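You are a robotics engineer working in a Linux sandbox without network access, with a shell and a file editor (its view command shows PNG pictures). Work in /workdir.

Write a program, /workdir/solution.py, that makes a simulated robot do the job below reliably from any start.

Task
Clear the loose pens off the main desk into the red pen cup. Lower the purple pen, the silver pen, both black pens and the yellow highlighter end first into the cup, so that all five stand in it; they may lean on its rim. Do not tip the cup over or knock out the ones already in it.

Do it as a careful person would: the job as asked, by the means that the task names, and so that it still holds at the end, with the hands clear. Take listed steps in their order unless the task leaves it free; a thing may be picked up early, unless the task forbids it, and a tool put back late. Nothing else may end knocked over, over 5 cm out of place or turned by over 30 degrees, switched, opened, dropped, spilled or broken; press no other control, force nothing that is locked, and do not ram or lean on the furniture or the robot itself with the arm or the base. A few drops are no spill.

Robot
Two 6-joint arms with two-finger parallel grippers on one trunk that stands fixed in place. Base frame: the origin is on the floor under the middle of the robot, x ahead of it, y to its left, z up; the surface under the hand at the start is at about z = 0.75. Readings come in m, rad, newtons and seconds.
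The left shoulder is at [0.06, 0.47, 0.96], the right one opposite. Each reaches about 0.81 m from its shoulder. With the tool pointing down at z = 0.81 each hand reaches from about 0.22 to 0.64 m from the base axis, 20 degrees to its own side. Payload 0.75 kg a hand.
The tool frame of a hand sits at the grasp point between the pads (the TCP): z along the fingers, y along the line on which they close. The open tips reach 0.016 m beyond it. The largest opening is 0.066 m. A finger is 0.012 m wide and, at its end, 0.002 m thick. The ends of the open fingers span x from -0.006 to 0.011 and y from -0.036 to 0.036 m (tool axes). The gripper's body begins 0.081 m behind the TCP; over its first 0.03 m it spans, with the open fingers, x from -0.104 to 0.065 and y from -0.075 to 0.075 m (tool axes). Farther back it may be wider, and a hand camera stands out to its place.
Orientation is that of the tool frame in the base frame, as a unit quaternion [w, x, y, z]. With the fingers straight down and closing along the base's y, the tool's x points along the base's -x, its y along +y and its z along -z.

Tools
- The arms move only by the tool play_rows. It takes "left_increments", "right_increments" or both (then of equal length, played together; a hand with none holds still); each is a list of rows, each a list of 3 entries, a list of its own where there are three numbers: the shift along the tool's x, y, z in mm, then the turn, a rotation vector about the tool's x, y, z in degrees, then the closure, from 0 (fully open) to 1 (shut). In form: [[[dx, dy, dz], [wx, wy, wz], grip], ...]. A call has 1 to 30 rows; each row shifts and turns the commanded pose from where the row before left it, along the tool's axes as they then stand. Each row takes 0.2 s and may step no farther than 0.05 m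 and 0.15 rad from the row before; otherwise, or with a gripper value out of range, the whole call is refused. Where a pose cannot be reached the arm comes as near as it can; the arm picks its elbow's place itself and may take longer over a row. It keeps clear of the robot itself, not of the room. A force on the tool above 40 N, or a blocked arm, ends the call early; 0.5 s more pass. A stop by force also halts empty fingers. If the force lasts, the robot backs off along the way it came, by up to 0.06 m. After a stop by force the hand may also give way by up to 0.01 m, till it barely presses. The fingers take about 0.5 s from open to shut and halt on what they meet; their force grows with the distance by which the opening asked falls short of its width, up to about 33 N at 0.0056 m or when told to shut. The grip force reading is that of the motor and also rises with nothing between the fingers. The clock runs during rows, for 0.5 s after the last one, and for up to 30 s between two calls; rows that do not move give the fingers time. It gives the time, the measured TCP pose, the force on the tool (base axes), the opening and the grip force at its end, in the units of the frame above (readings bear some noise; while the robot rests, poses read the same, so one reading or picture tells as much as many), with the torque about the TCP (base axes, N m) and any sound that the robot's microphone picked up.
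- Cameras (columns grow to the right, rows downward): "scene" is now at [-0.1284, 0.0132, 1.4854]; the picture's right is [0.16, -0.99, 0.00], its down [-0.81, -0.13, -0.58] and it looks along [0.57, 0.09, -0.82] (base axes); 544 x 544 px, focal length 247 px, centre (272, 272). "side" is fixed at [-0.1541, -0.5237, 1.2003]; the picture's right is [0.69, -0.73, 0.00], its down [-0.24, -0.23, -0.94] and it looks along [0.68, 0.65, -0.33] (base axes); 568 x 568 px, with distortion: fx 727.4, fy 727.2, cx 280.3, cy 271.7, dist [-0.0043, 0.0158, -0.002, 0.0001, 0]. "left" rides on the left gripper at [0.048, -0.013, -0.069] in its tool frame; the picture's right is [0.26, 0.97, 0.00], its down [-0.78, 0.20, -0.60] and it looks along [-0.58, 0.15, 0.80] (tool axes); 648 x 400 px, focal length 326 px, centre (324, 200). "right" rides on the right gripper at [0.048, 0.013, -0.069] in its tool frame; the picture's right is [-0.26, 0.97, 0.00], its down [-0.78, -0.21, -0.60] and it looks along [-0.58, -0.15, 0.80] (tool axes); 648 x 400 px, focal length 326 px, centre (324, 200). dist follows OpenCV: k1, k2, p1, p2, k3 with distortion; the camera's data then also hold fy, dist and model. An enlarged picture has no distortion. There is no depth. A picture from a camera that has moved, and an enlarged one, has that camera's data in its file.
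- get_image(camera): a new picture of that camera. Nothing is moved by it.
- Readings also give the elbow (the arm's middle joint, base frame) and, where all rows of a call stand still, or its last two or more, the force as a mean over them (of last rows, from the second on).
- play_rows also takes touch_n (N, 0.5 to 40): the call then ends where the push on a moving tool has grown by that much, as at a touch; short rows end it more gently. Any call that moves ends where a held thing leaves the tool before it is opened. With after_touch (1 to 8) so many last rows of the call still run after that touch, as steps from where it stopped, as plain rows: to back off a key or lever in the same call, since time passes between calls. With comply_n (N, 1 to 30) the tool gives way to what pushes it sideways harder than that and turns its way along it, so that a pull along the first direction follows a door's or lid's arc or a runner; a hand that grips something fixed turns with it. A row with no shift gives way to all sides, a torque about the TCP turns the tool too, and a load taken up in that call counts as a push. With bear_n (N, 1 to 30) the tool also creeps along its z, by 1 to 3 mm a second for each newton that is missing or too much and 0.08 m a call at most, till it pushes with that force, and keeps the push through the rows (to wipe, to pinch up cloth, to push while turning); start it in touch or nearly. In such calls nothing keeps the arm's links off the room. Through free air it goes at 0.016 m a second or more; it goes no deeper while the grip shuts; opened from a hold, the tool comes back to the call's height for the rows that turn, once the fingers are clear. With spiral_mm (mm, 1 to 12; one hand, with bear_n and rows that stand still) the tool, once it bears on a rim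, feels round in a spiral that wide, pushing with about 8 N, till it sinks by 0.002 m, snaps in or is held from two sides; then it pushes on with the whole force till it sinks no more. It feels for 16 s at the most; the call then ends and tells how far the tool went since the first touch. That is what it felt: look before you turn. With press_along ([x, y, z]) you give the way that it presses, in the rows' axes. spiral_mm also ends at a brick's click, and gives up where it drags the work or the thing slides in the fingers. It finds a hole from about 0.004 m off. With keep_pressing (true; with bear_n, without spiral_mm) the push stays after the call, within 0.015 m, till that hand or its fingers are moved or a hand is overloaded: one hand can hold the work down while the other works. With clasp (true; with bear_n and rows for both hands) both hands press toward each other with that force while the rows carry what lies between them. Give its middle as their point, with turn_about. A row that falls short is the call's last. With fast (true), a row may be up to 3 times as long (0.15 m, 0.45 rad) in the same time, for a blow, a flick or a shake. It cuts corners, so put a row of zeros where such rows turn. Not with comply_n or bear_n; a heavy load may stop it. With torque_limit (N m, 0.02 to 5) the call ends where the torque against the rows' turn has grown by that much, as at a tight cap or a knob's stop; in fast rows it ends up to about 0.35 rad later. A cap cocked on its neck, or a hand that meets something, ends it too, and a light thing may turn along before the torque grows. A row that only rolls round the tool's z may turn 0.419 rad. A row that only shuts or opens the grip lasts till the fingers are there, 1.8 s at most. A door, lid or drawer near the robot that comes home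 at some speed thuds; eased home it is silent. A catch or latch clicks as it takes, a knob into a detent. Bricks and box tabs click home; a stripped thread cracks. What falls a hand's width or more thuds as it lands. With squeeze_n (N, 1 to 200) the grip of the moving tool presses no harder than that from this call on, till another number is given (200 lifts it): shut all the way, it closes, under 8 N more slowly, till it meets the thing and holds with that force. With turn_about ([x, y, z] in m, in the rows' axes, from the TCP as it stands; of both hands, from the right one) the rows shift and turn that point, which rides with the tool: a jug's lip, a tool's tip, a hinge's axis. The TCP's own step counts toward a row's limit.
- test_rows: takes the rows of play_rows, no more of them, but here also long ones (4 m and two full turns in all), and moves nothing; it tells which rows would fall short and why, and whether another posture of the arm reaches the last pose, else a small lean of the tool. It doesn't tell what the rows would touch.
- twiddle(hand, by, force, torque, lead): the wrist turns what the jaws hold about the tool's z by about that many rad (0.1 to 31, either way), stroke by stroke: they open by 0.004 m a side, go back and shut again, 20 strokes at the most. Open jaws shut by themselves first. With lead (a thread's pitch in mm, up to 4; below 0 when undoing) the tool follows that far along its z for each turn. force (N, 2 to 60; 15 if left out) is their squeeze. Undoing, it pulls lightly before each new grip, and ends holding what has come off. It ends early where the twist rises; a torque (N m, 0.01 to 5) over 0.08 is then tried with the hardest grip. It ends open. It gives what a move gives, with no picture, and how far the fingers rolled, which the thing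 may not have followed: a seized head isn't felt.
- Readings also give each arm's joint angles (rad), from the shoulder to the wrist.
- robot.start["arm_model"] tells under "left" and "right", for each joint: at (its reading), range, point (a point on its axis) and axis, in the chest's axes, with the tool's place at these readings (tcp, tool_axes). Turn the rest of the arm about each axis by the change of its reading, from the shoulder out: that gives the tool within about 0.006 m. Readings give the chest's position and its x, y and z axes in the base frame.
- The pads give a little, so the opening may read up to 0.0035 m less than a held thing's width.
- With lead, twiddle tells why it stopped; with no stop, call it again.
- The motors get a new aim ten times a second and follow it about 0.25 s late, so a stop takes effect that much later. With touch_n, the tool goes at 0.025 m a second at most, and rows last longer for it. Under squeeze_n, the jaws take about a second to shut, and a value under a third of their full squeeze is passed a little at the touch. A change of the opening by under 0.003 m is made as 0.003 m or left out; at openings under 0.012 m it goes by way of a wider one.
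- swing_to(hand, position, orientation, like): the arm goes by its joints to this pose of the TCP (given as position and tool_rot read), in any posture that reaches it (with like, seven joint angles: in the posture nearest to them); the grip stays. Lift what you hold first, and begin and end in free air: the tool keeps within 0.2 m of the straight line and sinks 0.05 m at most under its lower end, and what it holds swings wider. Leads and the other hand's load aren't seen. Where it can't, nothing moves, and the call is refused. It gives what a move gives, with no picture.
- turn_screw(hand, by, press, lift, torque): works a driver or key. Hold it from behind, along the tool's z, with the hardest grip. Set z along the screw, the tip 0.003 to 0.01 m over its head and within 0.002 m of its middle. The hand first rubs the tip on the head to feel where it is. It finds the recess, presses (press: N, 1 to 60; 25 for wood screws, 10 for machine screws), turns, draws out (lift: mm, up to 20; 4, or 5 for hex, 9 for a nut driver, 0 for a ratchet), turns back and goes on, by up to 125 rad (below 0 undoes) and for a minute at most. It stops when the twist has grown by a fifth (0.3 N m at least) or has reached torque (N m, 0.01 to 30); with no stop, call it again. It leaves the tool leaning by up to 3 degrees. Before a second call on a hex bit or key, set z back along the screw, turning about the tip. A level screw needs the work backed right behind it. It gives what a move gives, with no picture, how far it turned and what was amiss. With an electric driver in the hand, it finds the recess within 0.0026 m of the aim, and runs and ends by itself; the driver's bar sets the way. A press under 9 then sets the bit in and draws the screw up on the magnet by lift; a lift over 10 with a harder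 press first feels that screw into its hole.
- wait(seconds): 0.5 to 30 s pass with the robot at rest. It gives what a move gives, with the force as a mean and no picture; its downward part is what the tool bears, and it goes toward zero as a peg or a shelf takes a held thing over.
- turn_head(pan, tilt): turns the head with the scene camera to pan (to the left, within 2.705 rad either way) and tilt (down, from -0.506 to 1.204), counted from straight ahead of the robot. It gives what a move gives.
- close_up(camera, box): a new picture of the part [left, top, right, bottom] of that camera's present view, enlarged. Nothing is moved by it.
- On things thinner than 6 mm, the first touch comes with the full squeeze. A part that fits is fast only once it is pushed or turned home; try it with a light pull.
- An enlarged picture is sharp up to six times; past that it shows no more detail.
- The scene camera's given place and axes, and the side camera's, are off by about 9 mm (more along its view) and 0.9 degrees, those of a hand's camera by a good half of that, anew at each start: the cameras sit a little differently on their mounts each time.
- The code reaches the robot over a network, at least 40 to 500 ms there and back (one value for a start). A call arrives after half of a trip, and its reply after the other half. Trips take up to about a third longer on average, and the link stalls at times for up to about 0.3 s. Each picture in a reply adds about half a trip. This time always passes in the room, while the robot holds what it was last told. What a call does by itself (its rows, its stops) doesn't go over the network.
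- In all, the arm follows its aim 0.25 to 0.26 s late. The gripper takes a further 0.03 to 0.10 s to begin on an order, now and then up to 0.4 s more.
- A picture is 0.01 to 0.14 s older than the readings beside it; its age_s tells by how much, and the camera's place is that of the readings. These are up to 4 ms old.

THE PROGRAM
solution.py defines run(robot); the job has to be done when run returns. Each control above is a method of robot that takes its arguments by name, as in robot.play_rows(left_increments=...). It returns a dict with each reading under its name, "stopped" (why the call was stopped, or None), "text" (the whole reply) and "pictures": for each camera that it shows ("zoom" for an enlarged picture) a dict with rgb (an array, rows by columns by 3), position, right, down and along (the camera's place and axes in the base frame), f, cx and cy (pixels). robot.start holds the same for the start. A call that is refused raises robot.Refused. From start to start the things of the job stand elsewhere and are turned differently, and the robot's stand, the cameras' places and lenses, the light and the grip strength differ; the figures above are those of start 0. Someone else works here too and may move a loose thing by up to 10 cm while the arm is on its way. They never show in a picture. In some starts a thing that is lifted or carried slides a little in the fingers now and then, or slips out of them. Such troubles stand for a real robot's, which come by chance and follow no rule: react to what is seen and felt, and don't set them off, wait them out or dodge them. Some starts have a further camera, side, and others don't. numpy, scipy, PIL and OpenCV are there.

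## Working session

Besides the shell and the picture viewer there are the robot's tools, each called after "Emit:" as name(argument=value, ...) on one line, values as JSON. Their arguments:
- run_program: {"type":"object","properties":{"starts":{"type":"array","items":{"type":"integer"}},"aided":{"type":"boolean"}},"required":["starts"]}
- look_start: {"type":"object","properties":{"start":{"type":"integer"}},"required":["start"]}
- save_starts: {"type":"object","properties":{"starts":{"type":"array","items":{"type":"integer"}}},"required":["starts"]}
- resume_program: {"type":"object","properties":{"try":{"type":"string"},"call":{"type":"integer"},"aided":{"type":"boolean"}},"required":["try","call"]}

Start 0 reads:
t: 0.0
left_position: [0.3363, 0.1112, 1.0254]
left_tool_rot: [-0.004, 0.001, 1.0, 0.005]
left_ft_force: [0.0, 0.2, -0.3]
left_moment: [-0.03, -0.07, -0.02]
left_finger_gap: 0.066
left_grasp_force: 0.0
left_joint angles: [0.915, 0.337, 0.0, 1.227, 0.0, 1.592, 0.913]
left_elbow: [0.1549, 0.347, 1.223]
right_position: [0.3642, -0.2062, 1.0518]
right_tool_rot: [-0.004, 0.0, 1.0, -0.004]
right_ft_force: [0.4, 0.7, 0.6]
right_moment: [-0.02, 0.01, -0.01]
right_finger_gap: 0.066
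right_grasp_force: 0.2
right_joint angles: [0.714, 0.154, 0.0, 1.403, 0.0, 1.595, 0.714]
right_elbow: [0.1389, -0.4011, 1.2469]
chest position: [-0.0001, 0.0, 0.96]
chest axes: [[1.0, -0.0002, 0.0], [0.0002, 1.0, 0.0], [0.0, 0.0, 1.0]]
head pan, tilt: [0.166, 0.956]
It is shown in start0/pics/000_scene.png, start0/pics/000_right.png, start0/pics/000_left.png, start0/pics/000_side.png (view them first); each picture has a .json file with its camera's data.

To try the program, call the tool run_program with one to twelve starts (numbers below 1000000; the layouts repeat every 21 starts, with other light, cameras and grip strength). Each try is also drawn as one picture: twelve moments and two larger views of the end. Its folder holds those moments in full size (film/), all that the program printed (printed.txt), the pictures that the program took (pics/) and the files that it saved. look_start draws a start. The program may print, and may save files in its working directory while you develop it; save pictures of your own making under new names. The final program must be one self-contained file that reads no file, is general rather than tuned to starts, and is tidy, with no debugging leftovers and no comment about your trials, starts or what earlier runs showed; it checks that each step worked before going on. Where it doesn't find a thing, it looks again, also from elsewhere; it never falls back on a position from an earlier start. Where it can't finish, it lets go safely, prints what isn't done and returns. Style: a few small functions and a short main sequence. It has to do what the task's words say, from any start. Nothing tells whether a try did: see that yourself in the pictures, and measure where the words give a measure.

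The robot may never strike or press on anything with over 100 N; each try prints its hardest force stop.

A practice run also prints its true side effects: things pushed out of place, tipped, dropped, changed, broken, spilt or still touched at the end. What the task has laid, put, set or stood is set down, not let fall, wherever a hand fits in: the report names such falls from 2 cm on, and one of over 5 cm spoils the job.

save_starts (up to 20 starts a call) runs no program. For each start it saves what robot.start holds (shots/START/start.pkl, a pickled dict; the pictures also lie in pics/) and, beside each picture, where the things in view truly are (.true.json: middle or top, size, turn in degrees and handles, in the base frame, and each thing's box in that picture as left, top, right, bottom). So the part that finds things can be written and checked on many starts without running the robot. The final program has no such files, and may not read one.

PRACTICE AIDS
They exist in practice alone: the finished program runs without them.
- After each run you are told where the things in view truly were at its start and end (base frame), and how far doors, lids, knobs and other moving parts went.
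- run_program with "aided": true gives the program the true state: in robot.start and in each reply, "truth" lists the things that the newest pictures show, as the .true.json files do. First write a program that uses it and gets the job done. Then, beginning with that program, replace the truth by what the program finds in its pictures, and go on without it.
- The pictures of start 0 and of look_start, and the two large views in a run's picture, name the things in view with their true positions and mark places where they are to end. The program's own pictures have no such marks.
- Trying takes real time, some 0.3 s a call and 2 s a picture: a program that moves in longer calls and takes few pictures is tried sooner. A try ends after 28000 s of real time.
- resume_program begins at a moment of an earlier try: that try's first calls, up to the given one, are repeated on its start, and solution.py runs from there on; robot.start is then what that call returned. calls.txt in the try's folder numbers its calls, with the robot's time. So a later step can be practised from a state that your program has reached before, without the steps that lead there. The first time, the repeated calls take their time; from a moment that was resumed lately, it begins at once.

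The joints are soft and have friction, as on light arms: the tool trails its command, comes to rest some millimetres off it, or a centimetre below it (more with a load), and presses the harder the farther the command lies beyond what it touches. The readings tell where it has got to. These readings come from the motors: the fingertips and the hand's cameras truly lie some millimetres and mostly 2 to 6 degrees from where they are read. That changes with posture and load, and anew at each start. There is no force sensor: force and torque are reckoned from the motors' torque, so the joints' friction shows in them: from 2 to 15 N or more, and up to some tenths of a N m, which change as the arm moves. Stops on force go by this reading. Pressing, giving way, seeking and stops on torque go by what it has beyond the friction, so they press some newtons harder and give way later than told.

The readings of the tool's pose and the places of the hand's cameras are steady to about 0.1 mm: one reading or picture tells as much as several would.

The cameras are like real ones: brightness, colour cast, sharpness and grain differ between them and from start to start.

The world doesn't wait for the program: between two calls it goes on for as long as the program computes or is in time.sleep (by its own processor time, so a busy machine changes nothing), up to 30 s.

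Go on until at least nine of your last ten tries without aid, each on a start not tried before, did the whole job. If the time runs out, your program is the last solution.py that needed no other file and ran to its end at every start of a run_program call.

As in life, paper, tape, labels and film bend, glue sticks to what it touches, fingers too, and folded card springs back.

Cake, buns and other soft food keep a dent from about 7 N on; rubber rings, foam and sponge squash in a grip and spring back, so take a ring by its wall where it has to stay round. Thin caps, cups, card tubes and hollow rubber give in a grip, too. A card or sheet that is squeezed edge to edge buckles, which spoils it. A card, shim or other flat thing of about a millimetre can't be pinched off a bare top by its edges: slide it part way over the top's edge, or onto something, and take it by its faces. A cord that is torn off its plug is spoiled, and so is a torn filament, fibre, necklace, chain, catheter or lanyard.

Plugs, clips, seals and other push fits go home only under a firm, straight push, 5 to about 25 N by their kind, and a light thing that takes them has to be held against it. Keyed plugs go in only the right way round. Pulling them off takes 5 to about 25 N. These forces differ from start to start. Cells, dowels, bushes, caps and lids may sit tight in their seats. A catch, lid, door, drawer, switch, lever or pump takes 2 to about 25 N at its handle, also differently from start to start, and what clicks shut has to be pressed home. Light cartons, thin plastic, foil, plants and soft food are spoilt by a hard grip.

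```bash
cd /workdir; ls -laR . | head -60; cat start0/pics/*.json; nproc; free -g; python3 -c "import sys; print(sys.version)"; pip list 2>/dev/null
```

```text
.:
total 16
drwxr-xr-x  4 agent agent 4096 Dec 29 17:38 .
drwxr-xr-x 22 root  root  4096 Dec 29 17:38 ..
drwxr-xr-x  2 agent agent 4096 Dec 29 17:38 pics
drwxr-xr-x  3 agent agent 4096 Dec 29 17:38 start0

./pics:
total 8
drwxr-xr-x 2 agent agent 4096 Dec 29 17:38 .
drwxr-xr-x 4 agent agent 4096 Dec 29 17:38 ..

./start0:
total 12
drwxr-xr-x 3 agent agent 4096 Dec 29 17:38 .
drwxr-xr-x 4 agent agent 4096 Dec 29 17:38 ..
drwxr-xr-x 2 agent agent 4096 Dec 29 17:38 pics

./start0/pics:
total 1484
drwxr-xr-x 2 agent agent   4096 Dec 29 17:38 .
drwxr-xr-x 3 agent agent   4096 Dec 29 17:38 ..
-rw-r--r-- 1 agent agent    195 Jan  1  1970 000_left.json
-rw-r--r-- 1 agent agent 320473 Jan  1  1970 000_left.png
-rw-r--r-- 1 agent agent    198 Jan  1  1970 000_right.json
-rw-r--r-- 1 agent agent 330283 Jan  1  1970 000_right.png
-rw-r--r-- 1 agent agent    198 Jan  1  1970 000_scene.json
-rw-r--r-- 1 agent agent 406378 Jan  1  1970 000_scene.png
-rw-r--r-- 1 agent agent    277 Jan  1  1970 000_side.json
-rw-r--r-- 1 agent agent 429043 Jan  1  1970 000_side.png
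{"position": [0.2883, 0.0986, 1.0947], "right": [-0.2543, 0.967, 0.0107], "down": [0.7793, 0.1984, 0.5944], "along": [0.5726, 0.1594, -0.8041], "f": 325.8, "cx": 324.0, "cy": 200.0, "age_s": 0.1}{"position": [0.317, -0.1934, 1.1216], "right": [0.255, 0.9668, -0.0096], "down": [0.779, -0.1996, 0.5945], "along": [0.5729, -0.1591, -0.8041], "f": 325.8, "cx": 324.0, "cy": 200.0, "age_s": 0.115}{"position": [-0.1284, 0.0132, 1.4854], "right": [0.1647, -0.9863, 0.0], "down": [-0.8063, -0.1346, -0.576], "along": [0.5681, 0.0949, -0.8174], "f": 246.6, "cx": 272.0, "cy": 272.0, "age_s": 0.103}{"position": [-0.1541, -0.5237, 1.2003], "right": [0.687, -0.7266, 0.0], "down": [-0.2429, -0.2296, -0.9425], "along": [0.6848, 0.6475, -0.3343], "f": 727.4, "cx": 280.3, "cy": 271.7, "fy": 727.2, "dist": [-0.0043, 0.0158, -0.002, 0.0001, 0], "model": "radial", "age_s": 0.126}2
               total        used        free      shared  buff/cache   available
Mem:               3           0           3           0           0           3
Swap:              0           0           0
3.13.15 (main, Aug  5 2026, 12:25:43) [GCC 15.3.0]
```

View /workdir/start0/pics/000_scene.png

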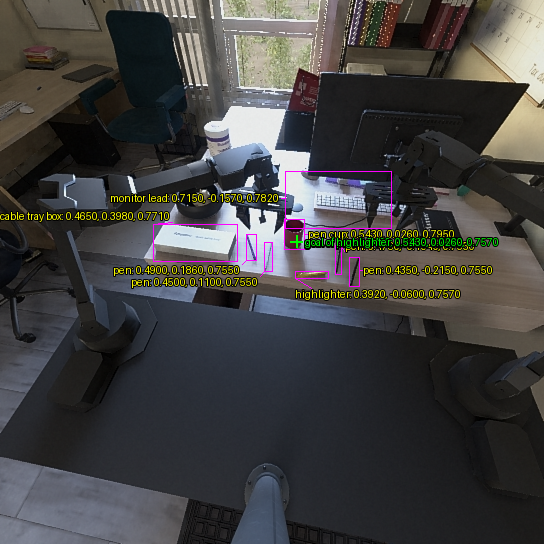

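View /workdir/start0/pics/000_right.png

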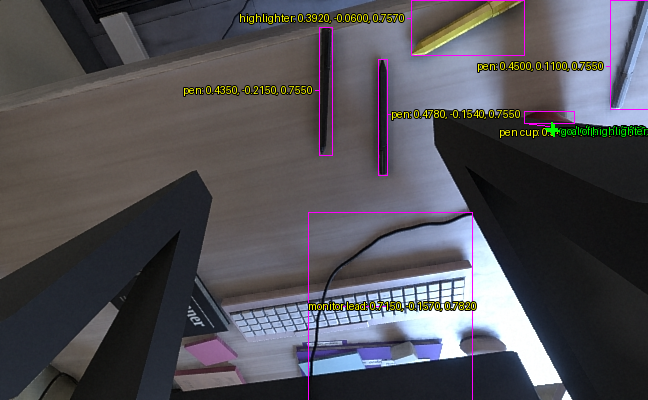

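View /workdir/start0/pics/000_left.png

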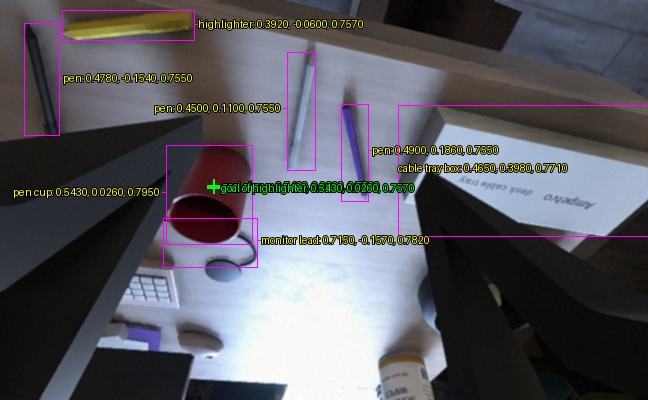

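View /workdir/start0/pics/000_side.png

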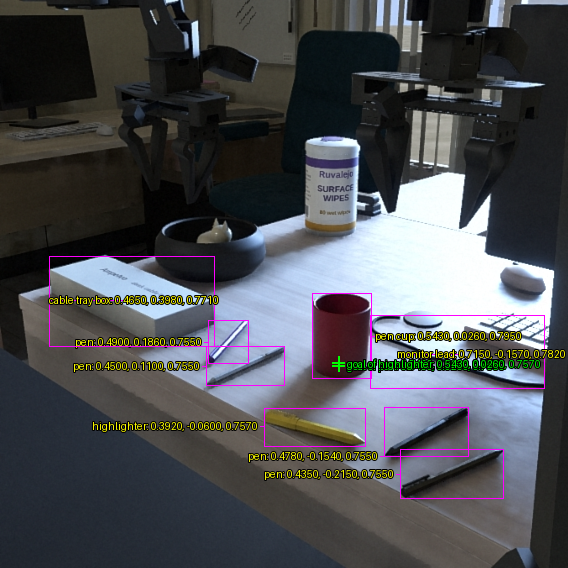

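Emit:
save_starts(starts=[0,1,2,3,4,5,6,7,8,9,10,11,12,13,14,15,16,17,18,19])

```text
shots/0: start.pkl, pics/000_scene.true.json, pics/000_right.true.json, pics/000_left.true.json, pics/000_side.true.json
shots/1: start.pkl, pics/000_scene.true.json, pics/000_right.true.json, pics/000_left.true.json, pics/000_side.true.json
shots/2: start.pkl, pics/000_scene.true.json, pics/000_right.true.json, pics/000_left.true.json, pics/000_side.true.json
shots/3: start.pkl, pics/000_scene.true.json, pics/000_right.true.json, pics/000_left.true.json, pics/000_side.true.json
shots/4: start.pkl, pics/000_scene.true.json, pics/000_right.true.json, pics/000_left.true.json, pics/000_side.true.json
shots/5: start.pkl, pics/000_scene.true.json, pics/000_right.true.json, pics/000_left.true.json, pics/000_side.true.json
shots/6: start.pkl, pics/000_scene.true.json, pics/000_right.true.json, pics/000_left.true.json, pics/000_side.true.json
shots/7: start.pkl, pics/000_scene.true.json, pics/000_right.true.json, pics/000_left.true.json, pics/000_side.true.json
shots/8: start.pkl, pics/000_scene.true.json, pics/000_right.true.json, pics/000_left.true.json, pics/000_side.true.json
shots/9: start.pkl, pics/000_scene.true.json, pics/000_right.true.json, pics/000_left.true.json, pics/000_side.true.json
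shots/10: start.pkl, pics/000_scene.true.json, pics/000_right.true.json, pics/000_left.true.json, pics/000_side.true.json
shots/11: start.pkl, pics/000_scene.true.json, pics/000_right.true.json, pics/000_left.true.json, pics/000_side.true.json
shots/12: start.pkl, pics/000_scene.true.json, pics/000_right.true.json, pics/000_left.true.json, pics/000_side.true.json
shots/13: start.pkl, pics/000_scene.true.json, pics/000_right.true.json, pics/000_left.true.json, pics/000_side.true.json
shots/14: start.pkl, pics/000_scene.true.json, pics/000_right.true.json, pics/000_left.true.json, pics/000_side.true.json
shots/15: start.pkl, pics/000_scene.true.json, pics/000_right.true.json, pics/000_left.true.json, pics/000_side.true.json
shots/16: start.pkl, pics/000_scene.true.json, pics/000_right.true.json, pics/000_left.true.json, pics/000_side.true.json
shots/17: start.pkl, pics/000_scene.true.json, pics/000_right.true.json, pics/000_left.true.json, pics/000_side.true.json
shots/18: start.pkl, pics/000_scene.true.json, pics/000_right.true.json, pics/000_left.true.json, pics/000_side.true.json
shots/19: start.pkl, pics/000_scene.true.json, pics/000_right.true.json, pics/000_left.true.json, pics/000_side.true.json
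```

```bash
cd /workdir; python3 -c "
import numpy, scipy, cv2, PIL
print(numpy.__version__, scipy.__version__, cv2.__version__, PIL.__version__)
"; python3 -c "import matplotlib; print(matplotlib.__version__)"; ls -R shots | head -40; which gcc g++
```

```text
2.3.5 1.16.1 4.12.0 12.3.0
shots:
0
1
10
11
12
13
14
15
16
17
18
19
2
3
4
5
6
7
8
9

shots/0:
pics
start.pkl

shots/0/pics:
000_left.json
000_left.png
000_left.true.json
000_right.json
000_right.png
000_right.true.json
000_scene.json
000_scene.png
000_scene.true.json
000_side.json
000_side.png
000_side.true.json
Traceback (most recent call last):
  File "<string>", line 1, in <module>
    import matplotlib; print(matplotlib.__version__)
    ^^^^^^^^^^^^^^^^^
ModuleNotFoundError: No module named 'matplotlib'
which: no gcc in (/usr/local/sbin:/usr/local/bin:/usr/sbin:/usr/bin:/sbin:/bin)
which: no g++ in (/usr/local/sbin:/usr/local/bin:/usr/sbin:/usr/bin:/sbin:/bin)
```

```bash
cd /workdir; cat shots/0/pics/000_scene.true.json; echo; python3 -c "
import pickle
s=pickle.load(open('shots/0/start.pkl','rb'))
for k,v in s.items():
    if k=='pictures':
        for c,p in v.items(): print(c,{kk:(vv if kk!='rgb' else vv.shape) for kk,vv in p.items()})
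    else: print(k,':',repr(v))
"
```

```text
{"time_s": 0.0, "things": [{"name": "pen", "centre": [0.49, 0.186, 0.755], "size": [0.14, 0.011, 0.009], "yaw": -154.0, "tilt": 0, "foot_top_z": [0.75, 0.759], "box": [246, 234, 256, 260]}, {"name": "red pen cup", "top": [0.543, 0.026, 0.753], "size": [0.048, 0.048], "yaw": 44.0}, {"name": "pen", "centre": [0.45, 0.11, 0.755], "size": [0.14, 0.011, 0.009], "yaw": 0.0, "tilt": 0, "foot_top_z": [0.75, 0.759], "box": [264, 242, 272, 271]}, {"name": "pen", "centre": [0.478, -0.154, 0.755], "size": [0.14, 0.011, 0.009], "yaw": -6.0, "tilt": 0, "foot_top_z": [0.75, 0.759], "box": [335, 245, 341, 274]}, {"name": "pen cup", "centre": [0.543, 0.026, 0.795], "size": [0.076, 0.074, 0.09], "yaw": 44.0, "tilt": 0, "foot_top_z": [0.75, 0.84], "box": [284, 219, 304, 249]}, {"name": "pen", "centre": [0.435, -0.215, 0.755], "size": [0.14, 0.011, 0.009], "yaw": 165.0, "tilt": 0, "foot_top_z": [0.75, 0.759], "box": [349, 257, 359, 286]}, {"name": "highlighter", "centre": [0.392, -0.06, 0.757], "size": [0.12, 0.015, 0.013], "yaw": 107.0, "tilt": 0, "foot_top_z": [0.75, 0.763], "box": [295, 271, 328, 278]}, {"name": "cable tray box", "centre": [0.465, 0.398, 0.771], "size": [0.295, 0.11, 0.042], "yaw": -91.0, "tilt": 0, "foot_top_z": [0.75, 0.792], "box": [153, 224, 237, 261]}, {"name": "monitor lead", "centre": [0.715, -0.157, 0.782], "corners": [[0.84, -0.328, 0.903], [0.712, 0.077, 0.753], [0.66, 0.055, 0.753], [0.772, -0.3, 0.795]], "top_z": 0.929, "box": [285, 171, 391, 228]}]}
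stopped : None
text : 't: 0.0\nleft_position: [0.3363, 0.1112, 1.0254]\nleft_tool_rot: [-0.004, 0.001, 1.0, 0.005]\nleft_ft_force: [0.0, 0.2, -0.3]\nleft_moment: [-0.03, -0.07, -0.02]\nleft_finger_gap: 0.066\nleft_grasp_force: 0.0\nleft_joint angles: [0.915, 0.337, 0.0, 1.227, 0.0, 1.592, 0.913]\nleft_elbow: [0.1549, 0.347, 1.223]\nright_position: [0.3642, -0.2062, 1.0518]\nright_tool_rot: [-0.004, 0.0, 1.0, -0.004]\nright_ft_force: [0.4, 0.7, 0.6]\nright_moment: [-0.02, 0.01, -0.01]\nright_finger_gap: 0.066\nright_grasp_force: 0.2\nright_joint angles: [0.714, 0.154, 0.0, 1.403, 0.0, 1.595, 0.714]\nright_elbow: [0.1389, -0.4011, 1.2469]\nchest position: [-0.0001, 0.0, 0.96]\nchest axes: [[1.0, -0.0002, 0.0], [0.0002, 1.0, 0.0], [0.0, 0.0, 1.0]]\nhead pan, tilt: [0.166, 0.956]'
t : 0.0
left_position : [0.3363, 0.1112, 1.0254]
left_tool_rot : [-0.004, 0.001, 1.0, 0.005]
left_ft_force : [0.0, 0.2, -0.3]
left_moment : [-0.03, -0.07, -0.02]
left_finger_gap : 0.066
left_grasp_force : 0.0
left_joint angles : [0.915, 0.337, 0.0, 1.227, 0.0, 1.592, 0.913]
left_elbow : [0.1549, 0.347, 1.223]
right_position : [0.3642, -0.2062, 1.0518]
right_tool_rot : [-0.004, 0.0, 1.0, -0.004]
right_ft_force : [0.4, 0.7, 0.6]
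right_moment : [-0.02, 0.01, -0.01]
right_finger_gap : 0.066
right_grasp_force : 0.2
right_joint angles : [0.714, 0.154, 0.0, 1.403, 0.0, 1.595, 0.714]
right_elbow : [0.1389, -0.4011, 1.2469]
chest position : [-0.0001, 0.0, 0.96]
chest axes : [[1.0, -0.0002, 0.0], [0.0002, 1.0, 0.0], [0.0, 0.0, 1.0]]
head pan, tilt : [0.166, 0.956]
scene {'position': array([-0.1284,  0.0132,  1.4854]), 'right': array([ 0.1647, -0.9863,  0.    ]), 'down': array([-0.8063, -0.1346, -0.576 ]), 'along': array([ 0.5681,  0.0949, -0.8174]), 'f': 246.6, 'cx': 272.0, 'cy': 272.0, 'age_s': 0.103, 'rgb': (544, 544, 3)}
right {'position': array([ 0.317 , -0.1934,  1.1216]), 'right': array([ 0.255 ,  0.9668, -0.0096]), 'down': array([ 0.779 , -0.1996,  0.5945]), 'along': array([ 0.5729, -0.1591, -0.8041]), 'f': 325.8, 'cx': 324.0, 'cy': 200.0, 'age_s': 0.115, 'rgb': (400, 648, 3)}
left {'position': array([0.2883, 0.0986, 1.0947]), 'right': array([-0.2543,  0.967 ,  0.0107]), 'down': array([0.7793, 0.1984, 0.5944]), 'along': array([ 0.5726,  0.1594, -0.8041]), 'f': 325.8, 'cx': 324.0, 'cy': 200.0, 'age_s': 0.1, 'rgb': (400, 648, 3)}
side {'position': array([-0.1541, -0.5237,  1.2003]), 'right': array([ 0.687 , -0.7266,  0.    ]), 'down': array([-0.2429, -0.2296, -0.9425]), 'along': array([ 0.6848,  0.6475, -0.3343]), 'f': 727.4, 'cx': 280.3, 'cy': 271.7, 'fy': 727.2, 'dist': array([-0.0043,  0.0158, -0.002 ,  0.0001,  0.    ]), 'model': 'radial', 'age_s': 0.126, 'rgb': (568, 568, 3)}
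arm_model : {'left': {'at': [0.91473, 0.33772, 0.0, 1.22679, 0.00052, 1.59139, 0.91211], 'range': [[-3.05433, 3.05433], [-1.81514, 1.22173], [0.0, 0.0], [0.03491, 3.10669], [-3.05433, 3.05433], [-1.8326, 2.19911], [-3.05433, 3.05433]], 'point': [[0.06, 0.47, -0.048], [0.06, 0.47, 0.0], [0.06, 0.47, 0.0], [0.1549, 0.3467, 0.2633], [0.2769, 0.1883, 0.2646], [0.3379, 0.109, 0.2652], [0.3369, 0.1102, 0.1605]], 'axis': [[0.0, 0.0, -1.0], [0.7924, 0.61, 0.0], [0.0, 0.0, 0.0], [0.7924, 0.61, 0.0], [-0.61, 0.7924, -0.0064], [0.7924, 0.61, -0.0006], [0.0091, -0.0109, 0.9999]], 'slides': [False, False, False, False, False, False, False], 'tcp': [0.3361, 0.1112, 0.0655], 'tool_axes': [[-1.0, 0.0018, 0.0084], [0.0019, 0.9999, 0.0109], [-0.0084, 0.0109, -0.9999]]}, 'right': {'at': [0.71436, 0.15411, 0.0, 1.40324, 0.00035, 1.59541, 0.71297], 'range': [[-3.05433, 3.05433], [-1.81514, 1.22173], [0.0, 0.0], [0.03491, 3.10669], [-3.05433, 3.05433], [-1.8326, 2.19911], [-3.05433, 3.05433]], 'point': [[0.06, -0.47, -0.0481], [0.06, -0.47, 0.0], [0.06, -0.47, 0.0], [0.1393, -0.4013, 0.2873], [0.2904, -0.2703, 0.29], [0.3659, -0.2048, 0.2913], [0.365, -0.2055, 0.1866]], 'axis': [[0.0, 0.0, 1.0], [-0.6551, 0.7555, 0.0], [0.0, 0.0, 0.0], [-0.6551, 0.7555, 0.0], [0.7555, 0.655, 0.0133], [-0.6551, 0.7555, 0.0003], [-0.0087, -0.0071, -0.9999]], 'slides': [False, False, False, False, False, False, False], 'tcp': [0.3643, -0.2062, 0.0916], 'tool_axes': [[-1.0, -0.0005, 0.0079], [-0.0006, 1.0, -0.0071], [-0.0079, -0.0071, -0.9999]]}}
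```

Emit:
save_starts(starts=[20,21,22,23,24,25,26,27,28,29,30,31,32,33,34,35,36,37,38,39])

```text
shots/20: start.pkl, pics/000_scene.true.json, pics/000_right.true.json, pics/000_left.true.json, pics/000_side.true.json
shots/21: start.pkl, pics/000_scene.true.json, pics/000_right.true.json, pics/000_left.true.json, pics/000_side.true.json
shots/22: start.pkl, pics/000_scene.true.json, pics/000_right.true.json, pics/000_left.true.json, pics/000_side.true.json
shots/23: start.pkl, pics/000_scene.true.json, pics/000_right.true.json, pics/000_left.true.json, pics/000_side.true.json
shots/24: start.pkl, pics/000_scene.true.json, pics/000_right.true.json, pics/000_left.true.json, pics/000_side.true.json
shots/25: start.pkl, pics/000_scene.true.json, pics/000_right.true.json, pics/000_left.true.json, pics/000_side.true.json
shots/26: start.pkl, pics/000_scene.true.json, pics/000_right.true.json, pics/000_left.true.json, pics/000_side.true.json
shots/27: start.pkl, pics/000_scene.true.json, pics/000_right.true.json, pics/000_left.true.json, pics/000_side.true.json
shots/28: start.pkl, pics/000_scene.true.json, pics/000_right.true.json, pics/000_left.true.json, pics/000_side.true.json
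shots/29: start.pkl, pics/000_scene.true.json, pics/000_right.true.json, pics/000_left.true.json, pics/000_side.true.json
shots/30: start.pkl, pics/000_scene.true.json, pics/000_right.true.json, pics/000_left.true.json, pics/000_side.true.json
shots/31: start.pkl, pics/000_scene.true.json, pics/000_right.true.json, pics/000_left.true.json, pics/000_side.true.json
shots/32: start.pkl, pics/000_scene.true.json, pics/000_right.true.json, pics/000_left.true.json, pics/000_side.true.json
shots/33: start.pkl, pics/000_scene.true.json, pics/000_right.true.json, pics/000_left.true.json, pics/000_side.true.json
shots/34: start.pkl, pics/000_scene.true.json, pics/000_right.true.json, pics/000_left.true.json, pics/000_side.true.json
shots/35: start.pkl, pics/000_scene.true.json, pics/000_right.true.json, pics/000_left.true.json, pics/000_side.true.json
shots/36: start.pkl, pics/000_scene.true.json, pics/000_right.true.json, pics/000_left.true.json, pics/000_side.true.json
shots/37: start.pkl, pics/000_scene.true.json, pics/000_right.true.json, pics/000_left.true.json, pics/000_side.true.json
shots/38: start.pkl, pics/000_scene.true.json, pics/000_right.true.json, pics/000_left.true.json, pics/000_side.true.json
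shots/39: start.pkl, pics/000_scene.true.json, pics/000_right.true.json, pics/000_left.true.json, pics/000_side.true.json
```

```bash
cd /workdir; cat > /tmp/ov.py <<'E'
import json,glob,pickle,numpy as np
for s in range(40):
    th={}
    for f in glob.glob(f'shots/{s}/pics/*.true.json'):
        for t in json.load(open(f))['things']:
            if 'centre' in t: th[(t['name'],tuple(t['centre']))]=t
    st=pickle.load(open(f'shots/{s}/start.pkl','rb'))
    print(s,'L',st['left_position'],'R',st['right_position'],st['chest position'],st['head pan, tilt'],list(st['pictures']), [round(p['f']) for p in st['pictures'].values()])
    if s<23:
      for k,t in sorted(th.items()):
        print('    ',t['name'],t['centre'],t.get('size'),t.get('yaw'))
E
python3 /tmp/ov.py
```

```text
0 L [0.3363, 0.1112, 1.0254] R [0.3642, -0.2062, 1.0518] [-0.0001, 0.0, 0.96] [0.166, 0.956] ['scene', 'right', 'left', 'side'] [247, 326, 326, 727]
     cable tray box [0.465, 0.398, 0.771] [0.295, 0.11, 0.042] -91.0
     highlighter [0.392, -0.06, 0.757] [0.12, 0.015, 0.013] 107.0
     monitor lead [0.715, -0.157, 0.782] None None
     pen [0.435, -0.215, 0.755] [0.14, 0.011, 0.009] 165.0
     pen [0.45, 0.11, 0.755] [0.14, 0.011, 0.009] 0.0
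     pen [0.478, -0.154, 0.755] [0.14, 0.011, 0.009] -6.0
     pen [0.49, 0.186, 0.755] [0.14, 0.011, 0.009] -154.0
     pen cup [0.543, 0.026, 0.795] [0.076, 0.074, 0.09] 44.0
1 L [0.3255, 0.1392, 1.026] R [0.3279, -0.1345, 1.0265] [0.0, -0.0, 0.9599] [-0.274, 0.934] ['scene', 'right', 'left', 'side'] [246, 326, 326, 657]
     cable tray box [0.465, 0.398, 0.771] [0.295, 0.11, 0.042] -91.0
     highlighter [0.409, -0.061, 0.757] [0.12, 0.015, 0.013] 34.0
     pen [0.424, -0.219, 0.755] [0.14, 0.011, 0.009] -171.0
     pen [0.436, 0.142, 0.755] [0.14, 0.011, 0.009] -171.0
     pen [0.451, -0.141, 0.755] [0.14, 0.011, 0.009] 178.0
     pen [0.501, 0.103, 0.755] [0.14, 0.011, 0.009] 2.0
     pen cup [0.528, 0.015, 0.795] [0.076, 0.074, 0.09] 149.0
2 L [0.332, 0.7102, 1.0123] R [0.3168, -0.1583, 1.0943] [0.0001, -0.0, 0.9601] [-0.003, 0.679] ['scene', 'right', 'left', 'side'] [236, 326, 326, 459]
     cable tray box [0.515, 0.398, 0.771] [0.295, 0.11, 0.042] -91.0
     highlighter [0.57, -0.08, 0.757] [0.12, 0.015, 0.013] -143.0
     pen [0.476, 0.125, 0.755] [0.14, 0.011, 0.009] 4.0
     pen [0.603, -0.223, 0.755] [0.14, 0.011, 0.009] -7.0
     pen [0.615, -0.175, 0.755] [0.14, 0.011, 0.009] -174.0
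     pen [0.642, 0.196, 0.755] [0.14, 0.011, 0.009] -4.0
     pen cup [0.544, 0.029, 0.795] [0.076, 0.074, 0.09] -50.0
3 L [0.3354, 0.1133, 1.0258] R [0.3213, -0.1493, 1.0256] [-0.0, 0.0002, 0.9599] [0.131, 1.037] ['scene', 'right', 'left', 'side'] [218, 326, 326, 782]
     cable tray box [0.465, 0.398, 0.771] [0.295, 0.11, 0.042] -91.0
     highlighter [0.48, -0.071, 0.757] [0.12, 0.015, 0.013] -11.0
     pen [0.475, -0.233, 0.755] [0.14, 0.011, 0.009] -175.0
     pen [0.478, -0.147, 0.755] [0.14, 0.011, 0.009] 151.0
     pen [0.481, 0.112, 0.755] [0.14, 0.011, 0.009] -177.0
     pen [0.487, 0.202, 0.755] [0.14, 0.011, 0.009] 164.0
     pen cup [0.466, 0.036, 0.795] [0.076, 0.074, 0.09] -11.0
4 L [0.345, 0.0797, 1.0248] R [0.3081, -0.1745, 1.063] [0.0001, -0.0, 0.9598] [-0.206, 0.88] ['scene', 'right', 'left', 'side'] [218, 326, 326, 649]
     cable tray box [0.415, 0.348, 0.771] [0.295, 0.11, 0.042] -91.0
     highlighter [0.382, -0.123, 0.757] [0.12, 0.015, 0.013] 21.0
     pen [0.395, -0.258, 0.755] [0.14, 0.011, 0.009] -162.0
     pen [0.411, 0.078, 0.755] [0.14, 0.011, 0.009] -154.0
     pen [0.424, -0.195, 0.755] [0.14, 0.011, 0.009] -9.0
     pen [0.518, 0.114, 0.755] [0.14, 0.011, 0.009] 108.0
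     pen cup [0.446, -0.021, 0.795] [0.076, 0.074, 0.09] -150.0
5 L [0.3494, 0.0578, 1.0246] R [0.4084, -0.3024, 1.0555] [-0.0001, 0.0, 0.9598] [0.07, 0.897] ['scene', 'right', 'left', 'side'] [251, 326, 326, 666]
     cable tray box [0.415, 0.348, 0.771] [0.295, 0.11, 0.042] -91.0
     desk monitor [0.817, -0.368, 1.023] None None
     highlighter [0.447, -0.14, 0.757] [0.12, 0.015, 0.013] 89.0
     monitor arm elbow [0.708, -0.535, 1.02] None None
     monitor lead [0.665, -0.207, 0.782] None None
     pen [0.41, -0.27, 0.755] [0.14, 0.011, 0.009] 0.0
     pen [0.411, 0.061, 0.755] [0.14, 0.011, 0.009] 3.0
     pen [0.428, -0.237, 0.755] [0.14, 0.011, 0.009] 7.0
     pen [0.434, 0.141, 0.755] [0.14, 0.011, 0.009] 9.0
     pen cup [0.53, -0.002, 0.795] [0.076, 0.074, 0.09] 179.0
6 L [0.2844, 0.059, 1.052] R [0.3075, -0.177, 1.0863] [0.0001, -0.0001, 0.96] [-0.051, 0.726] ['scene', 'right', 'left', 'side'] [220, 326, 326, 681]
     cable tray box [0.465, 0.348, 0.771] [0.295, 0.11, 0.042] -91.0
     highlighter [0.45, -0.12, 0.757] [0.12, 0.015, 0.013] 0.0
     pen [0.422, -0.278, 0.755] [0.14, 0.011, 0.009] 144.0
     pen [0.443, -0.18, 0.755] [0.14, 0.011, 0.009] -160.0
     pen [0.464, 0.056, 0.755] [0.14, 0.011, 0.009] 15.0
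     pen [0.548, 0.132, 0.755] [0.14, 0.011, 0.009] 156.0
     pen cup [0.552, -0.032, 0.795] [0.076, 0.074, 0.09] 72.0
7 L [0.3329, 0.1219, 1.0256] R [0.3033, -0.1833, 1.0932] [0.0, 0.0002, 0.9601] [-0.161, 0.799] ['scene', 'right', 'left', 'side'] [282, 326, 326, 625]
     cable tray box [0.415, 0.348, 0.771] [0.295, 0.11, 0.042] -91.0
     highlighter [0.392, -0.137, 0.757] [0.12, 0.015, 0.013] 44.0
     pen [0.401, 0.139, 0.755] [0.14, 0.011, 0.009] 172.0
     pen [0.419, -0.315, 0.755] [0.14, 0.011, 0.009] 101.0
     pen [0.462, 0.104, 0.755] [0.14, 0.011, 0.009] 2.0
     pen [0.519, -0.167, 0.755] [0.14, 0.011, 0.009] -116.0
     pen cup [0.412, -0.024, 0.795] [0.076, 0.074, 0.09] -74.0
8 L [0.3318, 0.1233, 1.0253] R [0.3105, -0.1706, 1.0871] [-0.0, -0.0, 0.9601] [0.176, 0.955] ['scene', 'right', 'left', 'side'] [209, 326, 326, 646]
     cable tray box [0.465, 0.398, 0.771] [0.295, 0.11, 0.042] -91.0
     highlighter [0.503, -0.065, 0.757] [0.12, 0.015, 0.013] 25.0
     pen [0.4, -0.124, 0.755] [0.14, 0.011, 0.009] -78.0
     pen [0.409, 0.095, 0.755] [0.14, 0.011, 0.009] -86.0
     pen [0.568, -0.191, 0.755] [0.14, 0.011, 0.009] -11.0
     pen [0.568, 0.177, 0.755] [0.14, 0.011, 0.009] 7.0
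     pen cup [0.496, 0.038, 0.795] [0.076, 0.074, 0.09] 48.0
9 L [0.3363, 0.7057, 1.015] R [0.3112, -0.1699, 1.0623] [-0.0001, 0.0001, 0.9598] [-0.185, 0.904] ['scene', 'right', 'left', 'side'] [282, 326, 326, 616]
     cable tray box [0.465, 0.398, 0.771] [0.295, 0.11, 0.042] -91.0
     highlighter [0.472, -0.093, 0.757] [0.12, 0.015, 0.013] -152.0
     pen [0.422, 0.1, 0.755] [0.14, 0.011, 0.009] -172.0
     pen [0.425, -0.154, 0.755] [0.14, 0.011, 0.009] 5.0
     pen [0.482, -0.212, 0.755] [0.14, 0.011, 0.009] -18.0
     pen [0.551, 0.173, 0.755] [0.14, 0.011, 0.009] 165.0
     pen cup [0.487, 0.025, 0.795] [0.076, 0.074, 0.09] -20.0
10 L [0.2784, 0.0829, 1.0558] R [0.3504, -0.2289, 1.0877] [0.0001, 0.0, 0.9601] [-0.019, 0.761] ['scene', 'right', 'left', 'side'] [223, 326, 326, 630]
     cable tray box [0.465, 0.348, 0.771] [0.295, 0.11, 0.042] -91.0
     highlighter [0.449, -0.169, 0.757] [0.12, 0.015, 0.013] 5.0
     pen [0.393, 0.003, 0.755] [0.14, 0.011, 0.009] -98.0
     pen [0.444, -0.268, 0.755] [0.14, 0.011, 0.009] 8.0
     pen [0.46, -0.2, 0.755] [0.14, 0.011, 0.009] 0.0
     pen [0.556, 0.133, 0.755] [0.14, 0.011, 0.009] 138.0
     pen cup [0.483, -0.017, 0.795] [0.076, 0.074, 0.09] -40.0
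11 L [0.3504, 0.0561, 1.0238] R [0.3157, -0.1608, 1.0891] [-0.0002, -0.0001, 0.9599] [-0.03, 1.082] ['scene', 'right', 'left', 'side'] [231, 326, 326, 632]
     cable tray box [0.415, 0.348, 0.771] [0.295, 0.11, 0.042] -91.0
     highlighter [0.494, -0.132, 0.757] [0.12, 0.015, 0.013] -41.0
     pen [0.382, 0.065, 0.755] [0.14, 0.011, 0.009] -2.0
     pen [0.4, -0.226, 0.755] [0.14, 0.011, 0.009] 14.0
     pen [0.41, -0.27, 0.755] [0.14, 0.011, 0.009] 0.0
     pen [0.541, 0.111, 0.755] [0.14, 0.011, 0.009] 62.0
     pen cup [0.434, -0.019, 0.795] [0.076, 0.074, 0.09] -158.0
12 L [0.332, 0.1235, 1.0254] R [0.3204, -0.1505, 1.026] [0.0, -0.0001, 0.96] [-0.054, 0.96] ['scene', 'right', 'left', 'side'] [252, 326, 326, 677]
     cable tray box [0.465, 0.398, 0.771] [0.295, 0.11, 0.042] -91.0
     highlighter [0.549, -0.083, 0.757] [0.12, 0.015, 0.013] -179.0
     pen [0.426, -0.136, 0.755] [0.14, 0.011, 0.009] 179.0
     pen [0.485, -0.232, 0.755] [0.14, 0.011, 0.009] -31.0
     pen [0.495, 0.191, 0.755] [0.14, 0.011, 0.009] 25.0
     pen [0.562, 0.111, 0.755] [0.14, 0.011, 0.009] -167.0
     pen cup [0.577, 0.018, 0.795] [0.076, 0.074, 0.09] 65.0
13 L [0.3408, 0.0957, 1.0254] R [0.3463, -0.2352, 1.0708] [-0.0001, -0.0, 0.9601] [-0.075, 0.99] ['scene', 'right', 'left', 'side'] [282, 326, 326, 701]
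     cable tray box [0.415, 0.348, 0.771] [0.295, 0.11, 0.042] -91.0
     highlighter [0.462, -0.121, 0.757] [0.12, 0.015, 0.013] -1.0
     monitor lead [0.665, -0.207, 0.782] None None
     pen [0.366, -0.19, 0.755] [0.14, 0.011, 0.009] -150.0
     pen [0.41, -0.27, 0.755] [0.14, 0.011, 0.009] 0.0
     pen [0.451, 0.064, 0.755] [0.14, 0.011, 0.009] -8.0
     pen [0.456, 0.136, 0.755] [0.14, 0.011, 0.009] -11.0
     pen cup [0.489, -0.022, 0.795] [0.076, 0.074, 0.09] -42.0
14 L [0.3254, 0.1403, 1.0266] R [0.3194, -0.1533, 1.0265] [-0.0001, 0.0001, 0.9599] [-0.063, 0.656] ['scene', 'right', 'left', 'side'] [216, 326, 326, 642]
     cable tray box [0.465, 0.398, 0.771] [0.295, 0.11, 0.042] -91.0
     highlighter [0.419, -0.122, 0.757] [0.12, 0.015, 0.013] -3.0
     pen [0.423, -0.211, 0.755] [0.14, 0.011, 0.009] -175.0
     pen [0.443, -0.172, 0.755] [0.14, 0.011, 0.009] -7.0
     pen [0.448, 0.15, 0.755] [0.14, 0.011, 0.009] -176.0
     pen [0.454, 0.117, 0.755] [0.14, 0.011, 0.009] -2.0
     pen cup [0.557, 0.042, 0.795] [0.076, 0.074, 0.09] 106.0
15 L [0.2669, 0.1154, 1.08] R [0.3075, -0.1767, 1.1164] [-0.0001, 0.0001, 0.9602] [-0.119, 1.086] ['scene', 'right', 'left', 'side'] [221, 326, 326, 667]
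     highlighter [0.462, -0.087, 0.757] [0.12, 0.015, 0.013] 3.0
     pen [0.45, 0.11, 0.755] [0.14, 0.011, 0.009] 0.0
     pen [0.468, -0.229, 0.755] [0.14, 0.011, 0.009] -14.0
     pen [0.51, 0.173, 0.755] [0.14, 0.011, 0.009] -151.0
     pen [0.535, -0.151, 0.755] [0.14, 0.011, 0.009] -5.0
     pen cup [0.472, 0.037, 0.795] [0.076, 0.074, 0.09] -29.0
16 L [0.3195, 0.1526, 1.0564] R [0.2659, -0.1153, 1.0878] [-0.0, 0.0001, 0.9601] [-0.072, 0.927] ['scene', 'right', 'left', 'side'] [276, 326, 326, 653]
     cable tray box [0.465, 0.398, 0.771] [0.295, 0.11, 0.042] -91.0
     highlighter [0.472, -0.047, 0.757] [0.12, 0.015, 0.013] -6.0
     pen [0.421, -0.137, 0.755] [0.14, 0.011, 0.009] -9.0
     pen [0.478, 0.18, 0.755] [0.14, 0.011, 0.009] -172.0
     pen [0.482, -0.214, 0.755] [0.14, 0.011, 0.009] -169.0
     pen [0.529, 0.134, 0.755] [0.14, 0.011, 0.009] -175.0
     pen cup [0.47, 0.064, 0.795] [0.076, 0.074, 0.09] -106.0
17 L [0.3442, 0.0825, 1.0252] R [0.2918, -0.2008, 1.1093] [0.0001, -0.0001, 0.9601] [-0.056, 0.953] ['scene', 'right', 'left', 'side'] [262, 326, 326, 632]
     cable tray box [0.415, 0.348, 0.771] [0.295, 0.11, 0.042] -91.0
     highlighter [0.353, -0.097, 0.757] [0.12, 0.015, 0.013] 65.0
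     pen [0.38, -0.25, 0.755] [0.14, 0.011, 0.009] -15.0
     pen [0.402, -0.202, 0.755] [0.14, 0.011, 0.009] -176.0
     pen [0.41, 0.13, 0.755] [0.14, 0.011, 0.009] 0.0
     pen [0.46, 0.088, 0.755] [0.14, 0.011, 0.009] -9.0
     pen cup [0.525, -0.024, 0.795] [0.076, 0.074, 0.09] 124.0
18 L [0.3436, 0.0853, 1.0242] R [0.3038, -0.1823, 1.0773] [-0.0001, 0.0001, 0.96] [-0.07, 0.728] ['scene', 'right', 'left', 'side'] [212, 326, 326, 710]
     cable tray box [0.515, 0.348, 0.771] [0.295, 0.11, 0.042] -91.0
     highlighter [0.487, -0.126, 0.757] [0.12, 0.015, 0.013] 120.0
     pen [0.5, 0.06, 0.755] [0.14, 0.011, 0.009] 0.0
     pen [0.51, -0.2, 0.755] [0.14, 0.011, 0.009] 0.0
     pen [0.535, 0.132, 0.755] [0.14, 0.011, 0.009] -45.0
     pen [0.55, -0.242, 0.755] [0.14, 0.011, 0.009] -180.0
     pen cup [0.513, -0.007, 0.795] [0.076, 0.074, 0.09] -157.0
19 L [0.3172, 0.1587, 1.0708] R [0.3186, -0.1542, 1.0268] [-0.0, -0.0, 0.9601] [0.04, 0.806] ['scene', 'right', 'left', 'side'] [218, 326, 326, 670]
     cable tray box [0.465, 0.398, 0.771] [0.295, 0.11, 0.042] -91.0
     highlighter [0.496, -0.072, 0.757] [0.12, 0.015, 0.013] 169.0
     pen [0.427, 0.105, 0.755] [0.14, 0.011, 0.009] -132.0
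     pen [0.441, -0.159, 0.755] [0.14, 0.011, 0.009] 147.0
     pen [0.445, -0.225, 0.755] [0.14, 0.011, 0.009] 2.0
     pen [0.562, 0.242, 0.755] [0.14, 0.011, 0.009] 91.0
     pen cup [0.568, 0.041, 0.795] [0.076, 0.074, 0.09] -165.0
20 L [0.35, 0.0534, 1.0241] R [0.3554, -0.2216, 1.0268] [0.0001, -0.0001, 0.96] [-0.361, 0.934] ['scene', 'right', 'left', 'side'] [223, 326, 326, 612]
     cable tray box [0.415, 0.348, 0.771] [0.295, 0.11, 0.042] -91.0
     highlighter [0.487, -0.143, 0.757] [0.12, 0.015, 0.013] 174.0
     monitor lead [0.665, -0.207, 0.782] None None
     pen [0.384, 0.108, 0.755] [0.14, 0.011, 0.009] -16.0
     pen [0.385, -0.204, 0.755] [0.14, 0.011, 0.009] -176.0
     pen [0.399, 0.055, 0.755] [0.14, 0.011, 0.009] 175.0
     pen [0.509, -0.301, 0.755] [0.14, 0.011, 0.009] 151.0
     pen cup [0.423, -0.039, 0.795] [0.076, 0.074, 0.09] -139.0
21 L [0.337, 0.109, 1.0255] R [0.2734, -0.0971, 1.06] [-0.0, 0.0002, 0.96] [0.005, 0.831] ['scene', 'right', 'left', 'side'] [262, 326, 326, 656]
     cable tray box [0.465, 0.398, 0.771] [0.295, 0.11, 0.042] -91.0
     highlighter [0.392, -0.06, 0.757] [0.12, 0.015, 0.013] 107.0
     pen [0.435, -0.215, 0.755] [0.14, 0.011, 0.009] 165.0
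     pen [0.45, 0.11, 0.755] [0.14, 0.011, 0.009] 0.0
     pen [0.478, -0.154, 0.755] [0.14, 0.011, 0.009] -6.0
     pen [0.49, 0.186, 0.755] [0.14, 0.011, 0.009] -154.0
     pen cup [0.543, 0.026, 0.795] [0.076, 0.074, 0.09] 44.0
22 L [0.26, 0.1275, 1.086] R [0.3298, -0.1293, 1.0261] [0.0, 0.0001, 0.9598] [-0.023, 0.826] ['scene', 'right', 'left', 'side'] [242, 326, 326, 662]
     highlighter [0.409, -0.061, 0.757] [0.12, 0.015, 0.013] 34.0
     pen [0.424, -0.219, 0.755] [0.14, 0.011, 0.009] -171.0
     pen [0.436, 0.142, 0.755] [0.14, 0.011, 0.009] -171.0
     pen [0.451, -0.141, 0.755] [0.14, 0.011, 0.009] 178.0
     pen [0.501, 0.103, 0.755] [0.14, 0.011, 0.009] 2.0
     pen cup [0.528, 0.015, 0.795] [0.076, 0.074, 0.09] 149.0
23 L [0.332, 0.7102, 1.0121] R [0.3067, -0.1785, 1.0707] [0.0001, -0.0001, 0.96] [0.0, 0.812] ['scene', 'right', 'left', 'side'] [269, 326, 326, 472]
24 L [0.3388, 0.1019, 1.025] R [0.3106, -0.1706, 1.1096] [-0.0003, -0.0001, 0.9601] [0.038, 0.73] ['scene', 'right', 'left', 'side'] [222, 326, 326, 666]
25 L [0.2709, 0.1031, 1.0683] R [0.3074, -0.1762, 1.0699] [-0.0, -0.0001, 0.9598] [-0.311, 0.787] ['scene', 'right', 'left', 'side'] [215, 326, 326, 688]
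26 L [0.2732, 0.0978, 1.0844] R [0.3453, -0.2373, 1.0752] [0.0, 0.0002, 0.9601] [0.033, 0.988] ['scene', 'right', 'left', 'side'] [236, 326, 326, 664]
27 L [0.3372, 0.1091, 1.0262] R [0.3829, -0.2338, 1.0268] [-0.0001, -0.0001, 0.9598] [-0.19, 0.784] ['scene', 'right', 'left', 'side'] [255, 326, 326, 625]
28 L [0.2847, 0.0557, 1.0922] R [0.3094, -0.1726, 1.0784] [-0.0001, -0.0001, 0.9599] [-0.159, 0.757] ['scene', 'right', 'left', 'side'] [208, 326, 326, 607]
29 L [0.3283, 0.1324, 1.0258] R [0.3658, -0.2025, 1.0266] [0.0001, 0.0002, 0.96] [-0.038, 1.009] ['scene', 'right', 'left', 'side'] [215, 326, 326, 682]
30 L [0.27, 0.1066, 1.0702] R [0.3069, -0.1776, 1.1022] [0.0001, 0.0001, 0.9599] [-0.099, 0.983] ['scene', 'right', 'left', 'side'] [215, 326, 326, 782]
31 L [0.3496, 0.0598, 1.024] R [0.2991, -0.19, 1.119] [0.0, -0.0, 0.9601] [-0.11, 1.065] ['scene', 'right', 'left', 'side'] [212, 326, 326, 623]
32 L [0.3384, 0.1066, 1.0252] R [0.2601, -0.1289, 1.1001] [-0.0001, 0.0, 0.9599] [0.073, 0.841] ['scene', 'right', 'left', 'side'] [228, 326, 326, 658]
33 L [0.2645, 0.12, 1.0771] R [0.3319, -0.1234, 1.0252] [-0.0, 0.0001, 0.9599] [0.035, 0.658] ['scene', 'right', 'left', 'side'] [216, 326, 326, 695]
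34 L [0.3482, 0.0645, 1.0247] R [0.3483, -0.2321, 1.0801] [0.0001, 0.0001, 0.9598] [-0.093, 0.97] ['scene', 'right', 'left', 'side'] [211, 326, 326, 672]
35 L [0.2683, 0.1114, 1.0673] R [0.2626, -0.1239, 1.0832] [-0.0, 0.0, 0.9601] [0.086, 0.813] ['scene', 'right', 'left', 'side'] [269, 326, 326, 634]
36 L [0.339, 0.1042, 1.0245] R [0.3156, -0.1606, 1.0656] [0.0001, -0.0, 0.96] [-0.166, 0.843] ['scene', 'right', 'left', 'side'] [231, 326, 326, 672]
37 L [0.3169, 0.1583, 1.0262] R [0.3208, -0.1494, 1.0261] [-0.0, 0.0, 0.9601] [-0.103, 0.754] ['scene', 'right', 'left', 'side'] [265, 326, 326, 680]
38 L [0.282, 0.0686, 1.0832] R [0.3192, -0.1539, 1.0263] [0.0, -0.0001, 0.9599] [-0.22, 0.93] ['scene', 'right', 'left', 'side'] [205, 326, 326, 661]
39 L [0.2782, 0.0826, 1.0956] R [0.3589, -0.2148, 1.0261] [0.0001, 0.0002, 0.9601] [0.12, 1.025] ['scene', 'right', 'left', 'side'] [219, 326, 326, 720]
```

```bash
cd /workdir; mkdir -p v; cat > /tmp/m.py <<'E'
import cv2,numpy as np
ims=[cv2.imread(f'shots/{s}/pics/000_side.png') for s in range(21)]
ims=[cv2.resize(i,(380,380)) for i in ims]
ims+= [np.zeros_like(ims[0])]*3
cv2.imwrite('v/side_a.png',np.vstack([np.hstack(ims[r*4:r*4+4]) for r in range(3)]))
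cv2.imwrite('v/side_b.png',np.vstack([np.hstack(ims[r*4:r*4+4]) for r in range(3,6)]))
E
python3 /tmp/m.py
```

```text
(no output)
```

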